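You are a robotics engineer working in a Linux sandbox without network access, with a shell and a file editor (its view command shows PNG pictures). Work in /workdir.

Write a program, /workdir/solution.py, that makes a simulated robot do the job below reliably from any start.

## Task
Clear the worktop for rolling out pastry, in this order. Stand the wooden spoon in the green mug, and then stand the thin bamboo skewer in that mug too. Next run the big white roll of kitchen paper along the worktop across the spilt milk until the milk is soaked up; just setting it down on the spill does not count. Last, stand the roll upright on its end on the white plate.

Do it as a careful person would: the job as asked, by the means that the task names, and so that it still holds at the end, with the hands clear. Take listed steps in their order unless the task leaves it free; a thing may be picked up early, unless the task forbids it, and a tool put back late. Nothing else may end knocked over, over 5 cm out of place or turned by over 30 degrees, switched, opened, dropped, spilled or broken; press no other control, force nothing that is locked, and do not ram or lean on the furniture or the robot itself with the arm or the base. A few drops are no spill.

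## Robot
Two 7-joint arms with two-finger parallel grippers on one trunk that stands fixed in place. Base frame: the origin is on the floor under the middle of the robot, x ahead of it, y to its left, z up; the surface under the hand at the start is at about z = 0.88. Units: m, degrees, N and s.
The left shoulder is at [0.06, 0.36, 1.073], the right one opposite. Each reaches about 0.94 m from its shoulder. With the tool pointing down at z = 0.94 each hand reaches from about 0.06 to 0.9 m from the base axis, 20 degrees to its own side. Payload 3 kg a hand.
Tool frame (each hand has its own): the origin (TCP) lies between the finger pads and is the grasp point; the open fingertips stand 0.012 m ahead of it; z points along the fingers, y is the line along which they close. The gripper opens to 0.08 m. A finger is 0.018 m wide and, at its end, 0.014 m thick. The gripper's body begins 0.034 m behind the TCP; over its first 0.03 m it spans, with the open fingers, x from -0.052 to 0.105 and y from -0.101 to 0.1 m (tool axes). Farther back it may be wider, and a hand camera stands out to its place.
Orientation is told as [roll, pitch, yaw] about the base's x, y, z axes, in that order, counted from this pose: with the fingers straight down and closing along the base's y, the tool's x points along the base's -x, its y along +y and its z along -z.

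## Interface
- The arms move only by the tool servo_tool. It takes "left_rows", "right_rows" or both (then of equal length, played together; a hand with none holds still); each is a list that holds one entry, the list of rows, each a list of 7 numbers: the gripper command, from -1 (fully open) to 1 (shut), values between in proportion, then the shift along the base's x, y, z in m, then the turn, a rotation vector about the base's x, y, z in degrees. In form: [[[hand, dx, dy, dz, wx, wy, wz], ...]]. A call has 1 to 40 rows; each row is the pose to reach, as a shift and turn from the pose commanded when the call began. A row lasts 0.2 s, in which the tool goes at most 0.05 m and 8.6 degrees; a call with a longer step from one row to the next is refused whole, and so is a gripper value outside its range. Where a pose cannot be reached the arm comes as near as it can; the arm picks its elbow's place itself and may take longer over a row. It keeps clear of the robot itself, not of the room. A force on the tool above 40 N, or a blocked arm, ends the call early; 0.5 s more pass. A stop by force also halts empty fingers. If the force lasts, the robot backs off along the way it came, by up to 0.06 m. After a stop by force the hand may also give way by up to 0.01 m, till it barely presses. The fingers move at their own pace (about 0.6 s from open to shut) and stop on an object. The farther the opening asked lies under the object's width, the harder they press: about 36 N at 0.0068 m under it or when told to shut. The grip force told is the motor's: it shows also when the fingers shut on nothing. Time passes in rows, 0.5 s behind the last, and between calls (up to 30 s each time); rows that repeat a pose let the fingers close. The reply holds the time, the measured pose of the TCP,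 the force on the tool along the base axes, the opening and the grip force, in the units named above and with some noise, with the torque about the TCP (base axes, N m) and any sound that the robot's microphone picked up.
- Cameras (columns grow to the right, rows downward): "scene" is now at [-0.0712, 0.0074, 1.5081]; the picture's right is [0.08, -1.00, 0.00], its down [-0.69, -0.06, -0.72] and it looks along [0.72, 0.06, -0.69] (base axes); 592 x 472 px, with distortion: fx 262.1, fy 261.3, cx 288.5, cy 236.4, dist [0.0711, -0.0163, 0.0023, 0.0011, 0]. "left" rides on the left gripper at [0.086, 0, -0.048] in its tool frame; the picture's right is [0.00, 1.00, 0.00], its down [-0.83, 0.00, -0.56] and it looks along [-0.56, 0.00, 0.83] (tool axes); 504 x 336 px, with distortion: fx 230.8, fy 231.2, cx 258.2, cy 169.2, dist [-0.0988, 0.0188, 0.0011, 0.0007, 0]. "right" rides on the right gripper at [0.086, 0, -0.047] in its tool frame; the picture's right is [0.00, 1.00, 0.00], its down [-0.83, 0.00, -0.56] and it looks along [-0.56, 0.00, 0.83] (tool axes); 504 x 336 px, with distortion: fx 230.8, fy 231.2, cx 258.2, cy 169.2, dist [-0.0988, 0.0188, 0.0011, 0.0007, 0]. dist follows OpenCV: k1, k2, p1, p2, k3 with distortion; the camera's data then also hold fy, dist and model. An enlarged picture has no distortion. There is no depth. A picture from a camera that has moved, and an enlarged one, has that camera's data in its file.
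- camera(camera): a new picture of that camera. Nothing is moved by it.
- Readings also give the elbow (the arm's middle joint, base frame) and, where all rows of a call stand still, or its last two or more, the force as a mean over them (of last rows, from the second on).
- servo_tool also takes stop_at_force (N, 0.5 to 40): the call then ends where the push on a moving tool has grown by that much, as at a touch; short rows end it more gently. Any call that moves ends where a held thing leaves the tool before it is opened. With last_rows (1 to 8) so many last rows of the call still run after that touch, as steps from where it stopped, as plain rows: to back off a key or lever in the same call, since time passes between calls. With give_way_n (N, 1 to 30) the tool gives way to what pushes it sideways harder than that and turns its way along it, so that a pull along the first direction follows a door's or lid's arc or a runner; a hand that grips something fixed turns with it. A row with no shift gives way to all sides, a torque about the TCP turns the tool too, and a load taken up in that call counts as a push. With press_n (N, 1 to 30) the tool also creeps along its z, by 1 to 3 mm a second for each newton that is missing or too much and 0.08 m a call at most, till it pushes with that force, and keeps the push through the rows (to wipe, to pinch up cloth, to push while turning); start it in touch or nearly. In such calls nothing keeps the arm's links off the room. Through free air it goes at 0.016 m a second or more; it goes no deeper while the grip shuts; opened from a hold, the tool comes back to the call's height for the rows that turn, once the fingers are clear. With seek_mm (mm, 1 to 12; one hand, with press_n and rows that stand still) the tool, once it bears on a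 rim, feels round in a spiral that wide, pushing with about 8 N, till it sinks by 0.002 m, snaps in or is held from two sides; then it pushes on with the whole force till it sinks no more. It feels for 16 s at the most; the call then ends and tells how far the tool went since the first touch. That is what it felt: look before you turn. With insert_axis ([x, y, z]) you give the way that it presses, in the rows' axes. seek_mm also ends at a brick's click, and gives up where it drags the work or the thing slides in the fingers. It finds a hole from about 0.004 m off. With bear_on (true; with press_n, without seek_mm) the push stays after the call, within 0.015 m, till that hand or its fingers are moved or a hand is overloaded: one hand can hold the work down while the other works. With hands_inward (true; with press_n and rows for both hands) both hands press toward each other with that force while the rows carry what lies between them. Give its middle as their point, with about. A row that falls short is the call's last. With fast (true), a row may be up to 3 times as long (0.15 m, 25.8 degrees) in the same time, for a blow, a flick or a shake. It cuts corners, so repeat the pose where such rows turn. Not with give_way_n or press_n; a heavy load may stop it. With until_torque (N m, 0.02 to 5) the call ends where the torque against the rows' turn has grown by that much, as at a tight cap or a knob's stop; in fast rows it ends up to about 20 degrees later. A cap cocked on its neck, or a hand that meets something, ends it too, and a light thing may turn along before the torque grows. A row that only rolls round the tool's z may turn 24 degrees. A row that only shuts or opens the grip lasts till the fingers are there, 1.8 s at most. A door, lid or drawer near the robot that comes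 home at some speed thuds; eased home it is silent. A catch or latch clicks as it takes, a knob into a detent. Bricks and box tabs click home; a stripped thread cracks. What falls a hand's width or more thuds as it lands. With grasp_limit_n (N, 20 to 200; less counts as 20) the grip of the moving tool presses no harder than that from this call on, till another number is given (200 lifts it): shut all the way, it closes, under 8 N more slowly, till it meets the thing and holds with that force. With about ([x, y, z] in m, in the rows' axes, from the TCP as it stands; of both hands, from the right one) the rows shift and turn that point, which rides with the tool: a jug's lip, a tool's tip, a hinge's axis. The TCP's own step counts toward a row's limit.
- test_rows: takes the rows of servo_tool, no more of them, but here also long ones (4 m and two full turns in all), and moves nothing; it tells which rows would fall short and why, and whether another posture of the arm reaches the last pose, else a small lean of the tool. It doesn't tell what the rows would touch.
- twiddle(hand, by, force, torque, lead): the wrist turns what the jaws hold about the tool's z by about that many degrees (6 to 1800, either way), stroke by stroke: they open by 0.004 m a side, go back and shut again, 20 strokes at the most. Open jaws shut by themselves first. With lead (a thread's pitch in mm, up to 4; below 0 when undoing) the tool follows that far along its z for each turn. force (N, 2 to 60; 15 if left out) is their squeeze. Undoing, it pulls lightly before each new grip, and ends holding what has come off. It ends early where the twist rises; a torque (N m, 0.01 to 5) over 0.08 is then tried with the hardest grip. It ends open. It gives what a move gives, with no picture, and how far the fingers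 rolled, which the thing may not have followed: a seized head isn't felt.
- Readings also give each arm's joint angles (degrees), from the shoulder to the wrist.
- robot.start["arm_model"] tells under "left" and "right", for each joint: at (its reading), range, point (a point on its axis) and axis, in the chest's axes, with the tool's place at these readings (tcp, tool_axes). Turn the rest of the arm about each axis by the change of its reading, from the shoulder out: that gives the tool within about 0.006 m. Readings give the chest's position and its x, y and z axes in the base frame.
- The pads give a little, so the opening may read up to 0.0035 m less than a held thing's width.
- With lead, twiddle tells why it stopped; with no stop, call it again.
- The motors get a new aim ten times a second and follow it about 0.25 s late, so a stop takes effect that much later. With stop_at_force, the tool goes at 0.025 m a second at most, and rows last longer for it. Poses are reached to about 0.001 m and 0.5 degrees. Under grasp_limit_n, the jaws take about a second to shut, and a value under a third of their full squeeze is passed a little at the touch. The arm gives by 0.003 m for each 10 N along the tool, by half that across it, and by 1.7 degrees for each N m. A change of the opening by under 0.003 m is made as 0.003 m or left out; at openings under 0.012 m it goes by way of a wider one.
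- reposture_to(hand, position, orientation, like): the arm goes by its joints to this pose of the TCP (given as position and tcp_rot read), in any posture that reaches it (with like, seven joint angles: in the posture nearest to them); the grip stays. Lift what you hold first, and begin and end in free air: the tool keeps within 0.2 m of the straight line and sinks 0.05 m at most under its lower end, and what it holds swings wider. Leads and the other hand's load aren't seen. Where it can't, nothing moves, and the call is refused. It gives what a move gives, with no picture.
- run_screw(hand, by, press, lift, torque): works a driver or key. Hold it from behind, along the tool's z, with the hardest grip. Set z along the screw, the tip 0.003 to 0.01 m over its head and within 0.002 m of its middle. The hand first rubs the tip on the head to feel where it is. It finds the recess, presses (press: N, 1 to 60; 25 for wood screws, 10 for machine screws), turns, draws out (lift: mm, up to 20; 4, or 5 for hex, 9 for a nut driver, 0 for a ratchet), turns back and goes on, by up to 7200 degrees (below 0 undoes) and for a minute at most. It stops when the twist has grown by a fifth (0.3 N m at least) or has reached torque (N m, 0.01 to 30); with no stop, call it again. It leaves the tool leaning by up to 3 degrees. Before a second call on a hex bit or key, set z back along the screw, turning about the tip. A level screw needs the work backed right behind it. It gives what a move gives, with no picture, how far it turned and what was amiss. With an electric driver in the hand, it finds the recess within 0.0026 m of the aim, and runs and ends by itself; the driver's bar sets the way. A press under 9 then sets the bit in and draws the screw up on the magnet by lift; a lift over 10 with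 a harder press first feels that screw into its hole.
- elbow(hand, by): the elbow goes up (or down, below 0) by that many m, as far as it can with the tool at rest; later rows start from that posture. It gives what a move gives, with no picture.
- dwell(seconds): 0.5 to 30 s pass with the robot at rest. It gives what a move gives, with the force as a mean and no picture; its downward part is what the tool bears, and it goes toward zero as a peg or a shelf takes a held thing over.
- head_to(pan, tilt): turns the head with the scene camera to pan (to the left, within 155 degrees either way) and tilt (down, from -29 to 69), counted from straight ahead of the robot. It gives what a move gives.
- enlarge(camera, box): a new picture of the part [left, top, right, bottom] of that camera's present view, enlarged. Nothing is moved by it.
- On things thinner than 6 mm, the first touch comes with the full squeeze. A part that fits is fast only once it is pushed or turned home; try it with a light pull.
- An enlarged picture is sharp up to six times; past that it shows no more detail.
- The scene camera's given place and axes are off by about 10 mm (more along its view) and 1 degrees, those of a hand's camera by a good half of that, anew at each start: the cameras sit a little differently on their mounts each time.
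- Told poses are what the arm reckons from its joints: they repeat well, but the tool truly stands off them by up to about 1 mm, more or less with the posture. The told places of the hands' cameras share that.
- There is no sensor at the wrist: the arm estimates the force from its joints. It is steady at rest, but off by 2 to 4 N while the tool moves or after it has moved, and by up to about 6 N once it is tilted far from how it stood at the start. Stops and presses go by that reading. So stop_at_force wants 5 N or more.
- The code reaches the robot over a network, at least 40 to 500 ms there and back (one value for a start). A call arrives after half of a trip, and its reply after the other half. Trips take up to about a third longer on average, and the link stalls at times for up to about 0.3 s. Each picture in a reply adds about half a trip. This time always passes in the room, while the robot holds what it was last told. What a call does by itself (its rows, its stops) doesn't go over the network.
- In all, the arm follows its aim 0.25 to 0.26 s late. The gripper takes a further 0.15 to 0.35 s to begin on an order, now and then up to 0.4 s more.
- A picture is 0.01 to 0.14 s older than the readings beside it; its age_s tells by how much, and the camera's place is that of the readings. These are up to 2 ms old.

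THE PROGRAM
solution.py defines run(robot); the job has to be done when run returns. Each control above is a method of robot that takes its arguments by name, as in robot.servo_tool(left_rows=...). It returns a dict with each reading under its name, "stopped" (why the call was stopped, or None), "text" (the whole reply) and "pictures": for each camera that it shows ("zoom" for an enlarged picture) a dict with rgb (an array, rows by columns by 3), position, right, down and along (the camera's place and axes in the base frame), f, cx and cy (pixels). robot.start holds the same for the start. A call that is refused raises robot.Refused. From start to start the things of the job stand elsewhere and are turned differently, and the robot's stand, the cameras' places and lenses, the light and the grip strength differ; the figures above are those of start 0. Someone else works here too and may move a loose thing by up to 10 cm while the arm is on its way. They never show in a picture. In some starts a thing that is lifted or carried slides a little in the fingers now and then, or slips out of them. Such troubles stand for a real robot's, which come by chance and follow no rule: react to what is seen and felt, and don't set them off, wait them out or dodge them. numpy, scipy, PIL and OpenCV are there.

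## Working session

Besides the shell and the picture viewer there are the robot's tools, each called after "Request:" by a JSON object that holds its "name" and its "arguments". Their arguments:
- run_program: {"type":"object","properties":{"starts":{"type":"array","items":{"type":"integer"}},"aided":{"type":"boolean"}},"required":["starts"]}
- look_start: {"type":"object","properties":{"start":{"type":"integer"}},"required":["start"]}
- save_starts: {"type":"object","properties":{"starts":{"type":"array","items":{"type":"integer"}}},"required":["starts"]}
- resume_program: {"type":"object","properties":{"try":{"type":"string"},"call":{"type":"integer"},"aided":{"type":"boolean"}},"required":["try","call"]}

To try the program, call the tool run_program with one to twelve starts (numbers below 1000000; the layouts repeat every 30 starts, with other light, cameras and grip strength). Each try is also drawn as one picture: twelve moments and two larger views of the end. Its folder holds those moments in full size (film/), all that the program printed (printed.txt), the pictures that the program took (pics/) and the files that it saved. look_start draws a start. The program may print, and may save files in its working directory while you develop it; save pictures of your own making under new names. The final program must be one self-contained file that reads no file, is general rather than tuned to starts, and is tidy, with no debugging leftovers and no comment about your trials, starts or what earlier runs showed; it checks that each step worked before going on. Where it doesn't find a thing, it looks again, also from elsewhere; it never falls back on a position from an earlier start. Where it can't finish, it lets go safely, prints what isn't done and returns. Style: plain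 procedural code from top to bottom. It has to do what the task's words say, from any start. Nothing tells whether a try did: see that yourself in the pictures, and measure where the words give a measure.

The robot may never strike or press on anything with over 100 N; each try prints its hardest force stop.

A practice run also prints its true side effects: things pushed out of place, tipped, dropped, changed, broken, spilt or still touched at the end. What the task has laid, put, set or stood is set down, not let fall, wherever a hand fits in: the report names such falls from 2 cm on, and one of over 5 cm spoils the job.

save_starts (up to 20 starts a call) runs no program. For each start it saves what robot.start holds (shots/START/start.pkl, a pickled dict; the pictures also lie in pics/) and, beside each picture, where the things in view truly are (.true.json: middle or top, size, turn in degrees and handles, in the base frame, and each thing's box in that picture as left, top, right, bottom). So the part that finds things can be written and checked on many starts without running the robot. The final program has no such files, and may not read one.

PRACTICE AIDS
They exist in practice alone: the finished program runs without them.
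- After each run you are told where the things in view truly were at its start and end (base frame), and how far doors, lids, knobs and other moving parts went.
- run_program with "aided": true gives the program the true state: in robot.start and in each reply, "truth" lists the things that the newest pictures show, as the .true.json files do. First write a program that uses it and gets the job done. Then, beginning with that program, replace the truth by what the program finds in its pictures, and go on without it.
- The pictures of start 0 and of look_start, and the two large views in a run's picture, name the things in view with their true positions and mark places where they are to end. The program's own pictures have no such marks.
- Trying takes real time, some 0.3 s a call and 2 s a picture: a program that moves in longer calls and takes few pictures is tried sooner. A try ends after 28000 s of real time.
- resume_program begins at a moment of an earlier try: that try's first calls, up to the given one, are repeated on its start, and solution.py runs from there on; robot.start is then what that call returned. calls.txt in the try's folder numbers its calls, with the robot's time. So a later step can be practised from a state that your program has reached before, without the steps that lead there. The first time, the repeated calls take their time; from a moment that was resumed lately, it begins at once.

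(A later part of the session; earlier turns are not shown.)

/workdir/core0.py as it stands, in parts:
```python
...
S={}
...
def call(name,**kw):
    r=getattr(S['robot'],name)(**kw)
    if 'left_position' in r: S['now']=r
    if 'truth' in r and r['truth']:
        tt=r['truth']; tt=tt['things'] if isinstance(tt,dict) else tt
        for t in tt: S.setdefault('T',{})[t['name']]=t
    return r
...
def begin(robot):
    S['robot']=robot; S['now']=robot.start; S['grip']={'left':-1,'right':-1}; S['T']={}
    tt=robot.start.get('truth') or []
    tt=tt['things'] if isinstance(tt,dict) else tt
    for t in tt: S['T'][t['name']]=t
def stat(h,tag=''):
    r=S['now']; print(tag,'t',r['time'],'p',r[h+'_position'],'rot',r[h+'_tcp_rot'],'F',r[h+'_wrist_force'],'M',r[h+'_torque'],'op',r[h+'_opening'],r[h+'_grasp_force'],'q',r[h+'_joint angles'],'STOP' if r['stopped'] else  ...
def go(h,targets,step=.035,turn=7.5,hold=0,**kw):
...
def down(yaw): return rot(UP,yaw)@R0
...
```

View /tmp/m.png

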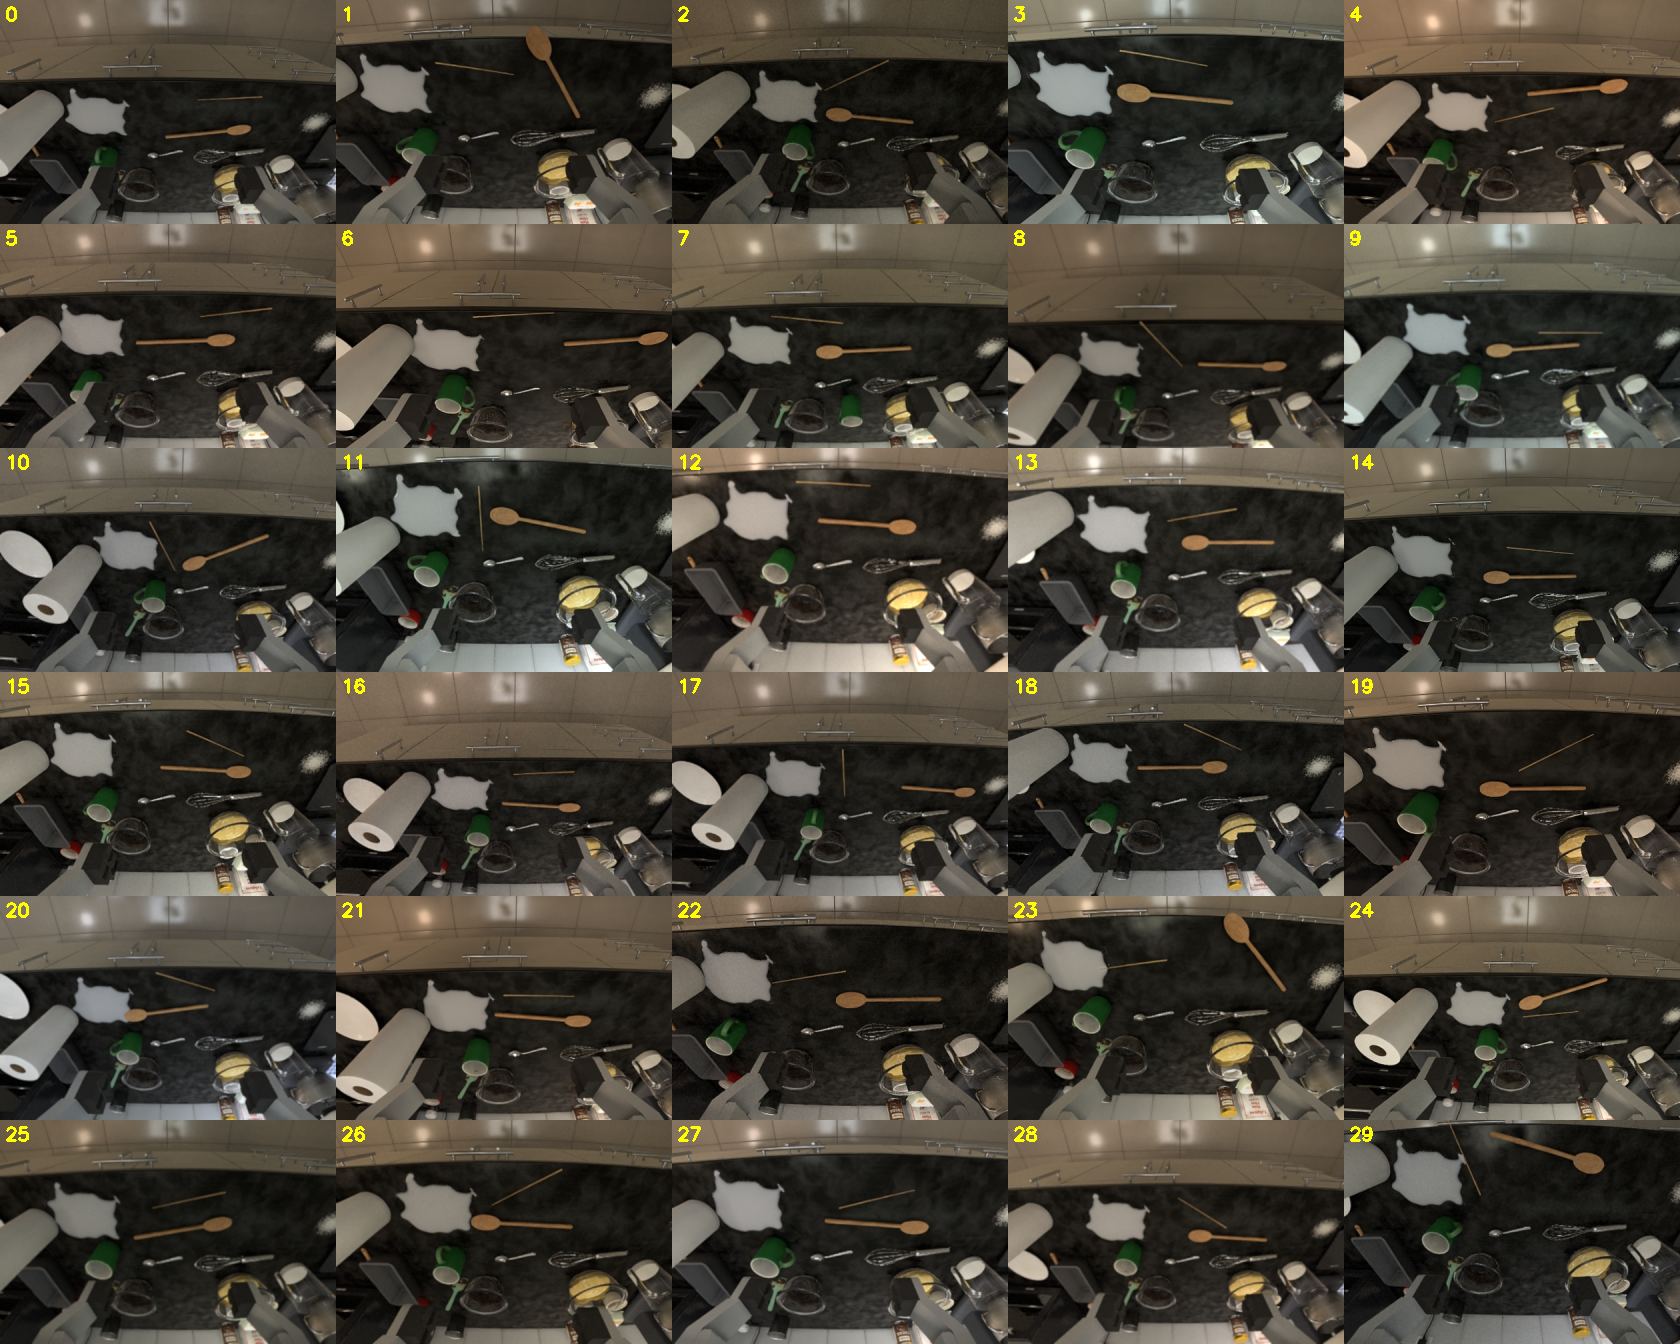

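```bash
cd /workdir; cat > e6.py <<'E'
import pickle
def run(robot):
    begin(robot); V=[]
    def keep(cam,r,key=None): V.append((cam,r['pictures'][key or cam],dict(S['T'])))
    for c in ('left','right','scene'): keep(c,robot.start)
    pic=robot.start['pictures']['scene']
    def px(P):
        d=np.array(P)-pic['position']; z=d@pic['along']; return pic['cx']+pic['f']*(d@pic['right'])/z,pic['cy']+pic['f']*(d@pic['down'])/z
    for y0,y1 in ((.2,.8),(-.5,.3)):
        uv=np.array([px([x,y,z]) for x in (.52,1.0) for y in (y0,y1) for z in (.88,1.0)])
        keep('scene',call('enlarge',camera='scene',box=[int(v) for v in (*np.maximum(uv.min(0),0),*uv.max(0))]),'zoom')
    for h,views in (('right',[([.62,-.15,1.27],0),([.64,-.12,1.25],-60),([.64,-.2,1.25],70),([.6,-.2,1.25],150),([.5,-.25,1.27],40)]),
                    ('left',[([.62,.25,1.22],0),([.66,.22,1.2],90),([.66,.42,1.08],10),([.68,.25,1.2],-90),([.66,.3,1.15],-170)])):
        for P,yaw in views:
            go(h,[(P,down(yaw))],step=.045,turn=8,hold=1); stat(h); keep(h,call('camera',camera=h))
    pickle.dump(V,open('views.pkl','wb'))
E
cat core0.py e6.py > solution.py
```

```text
(no output)
```

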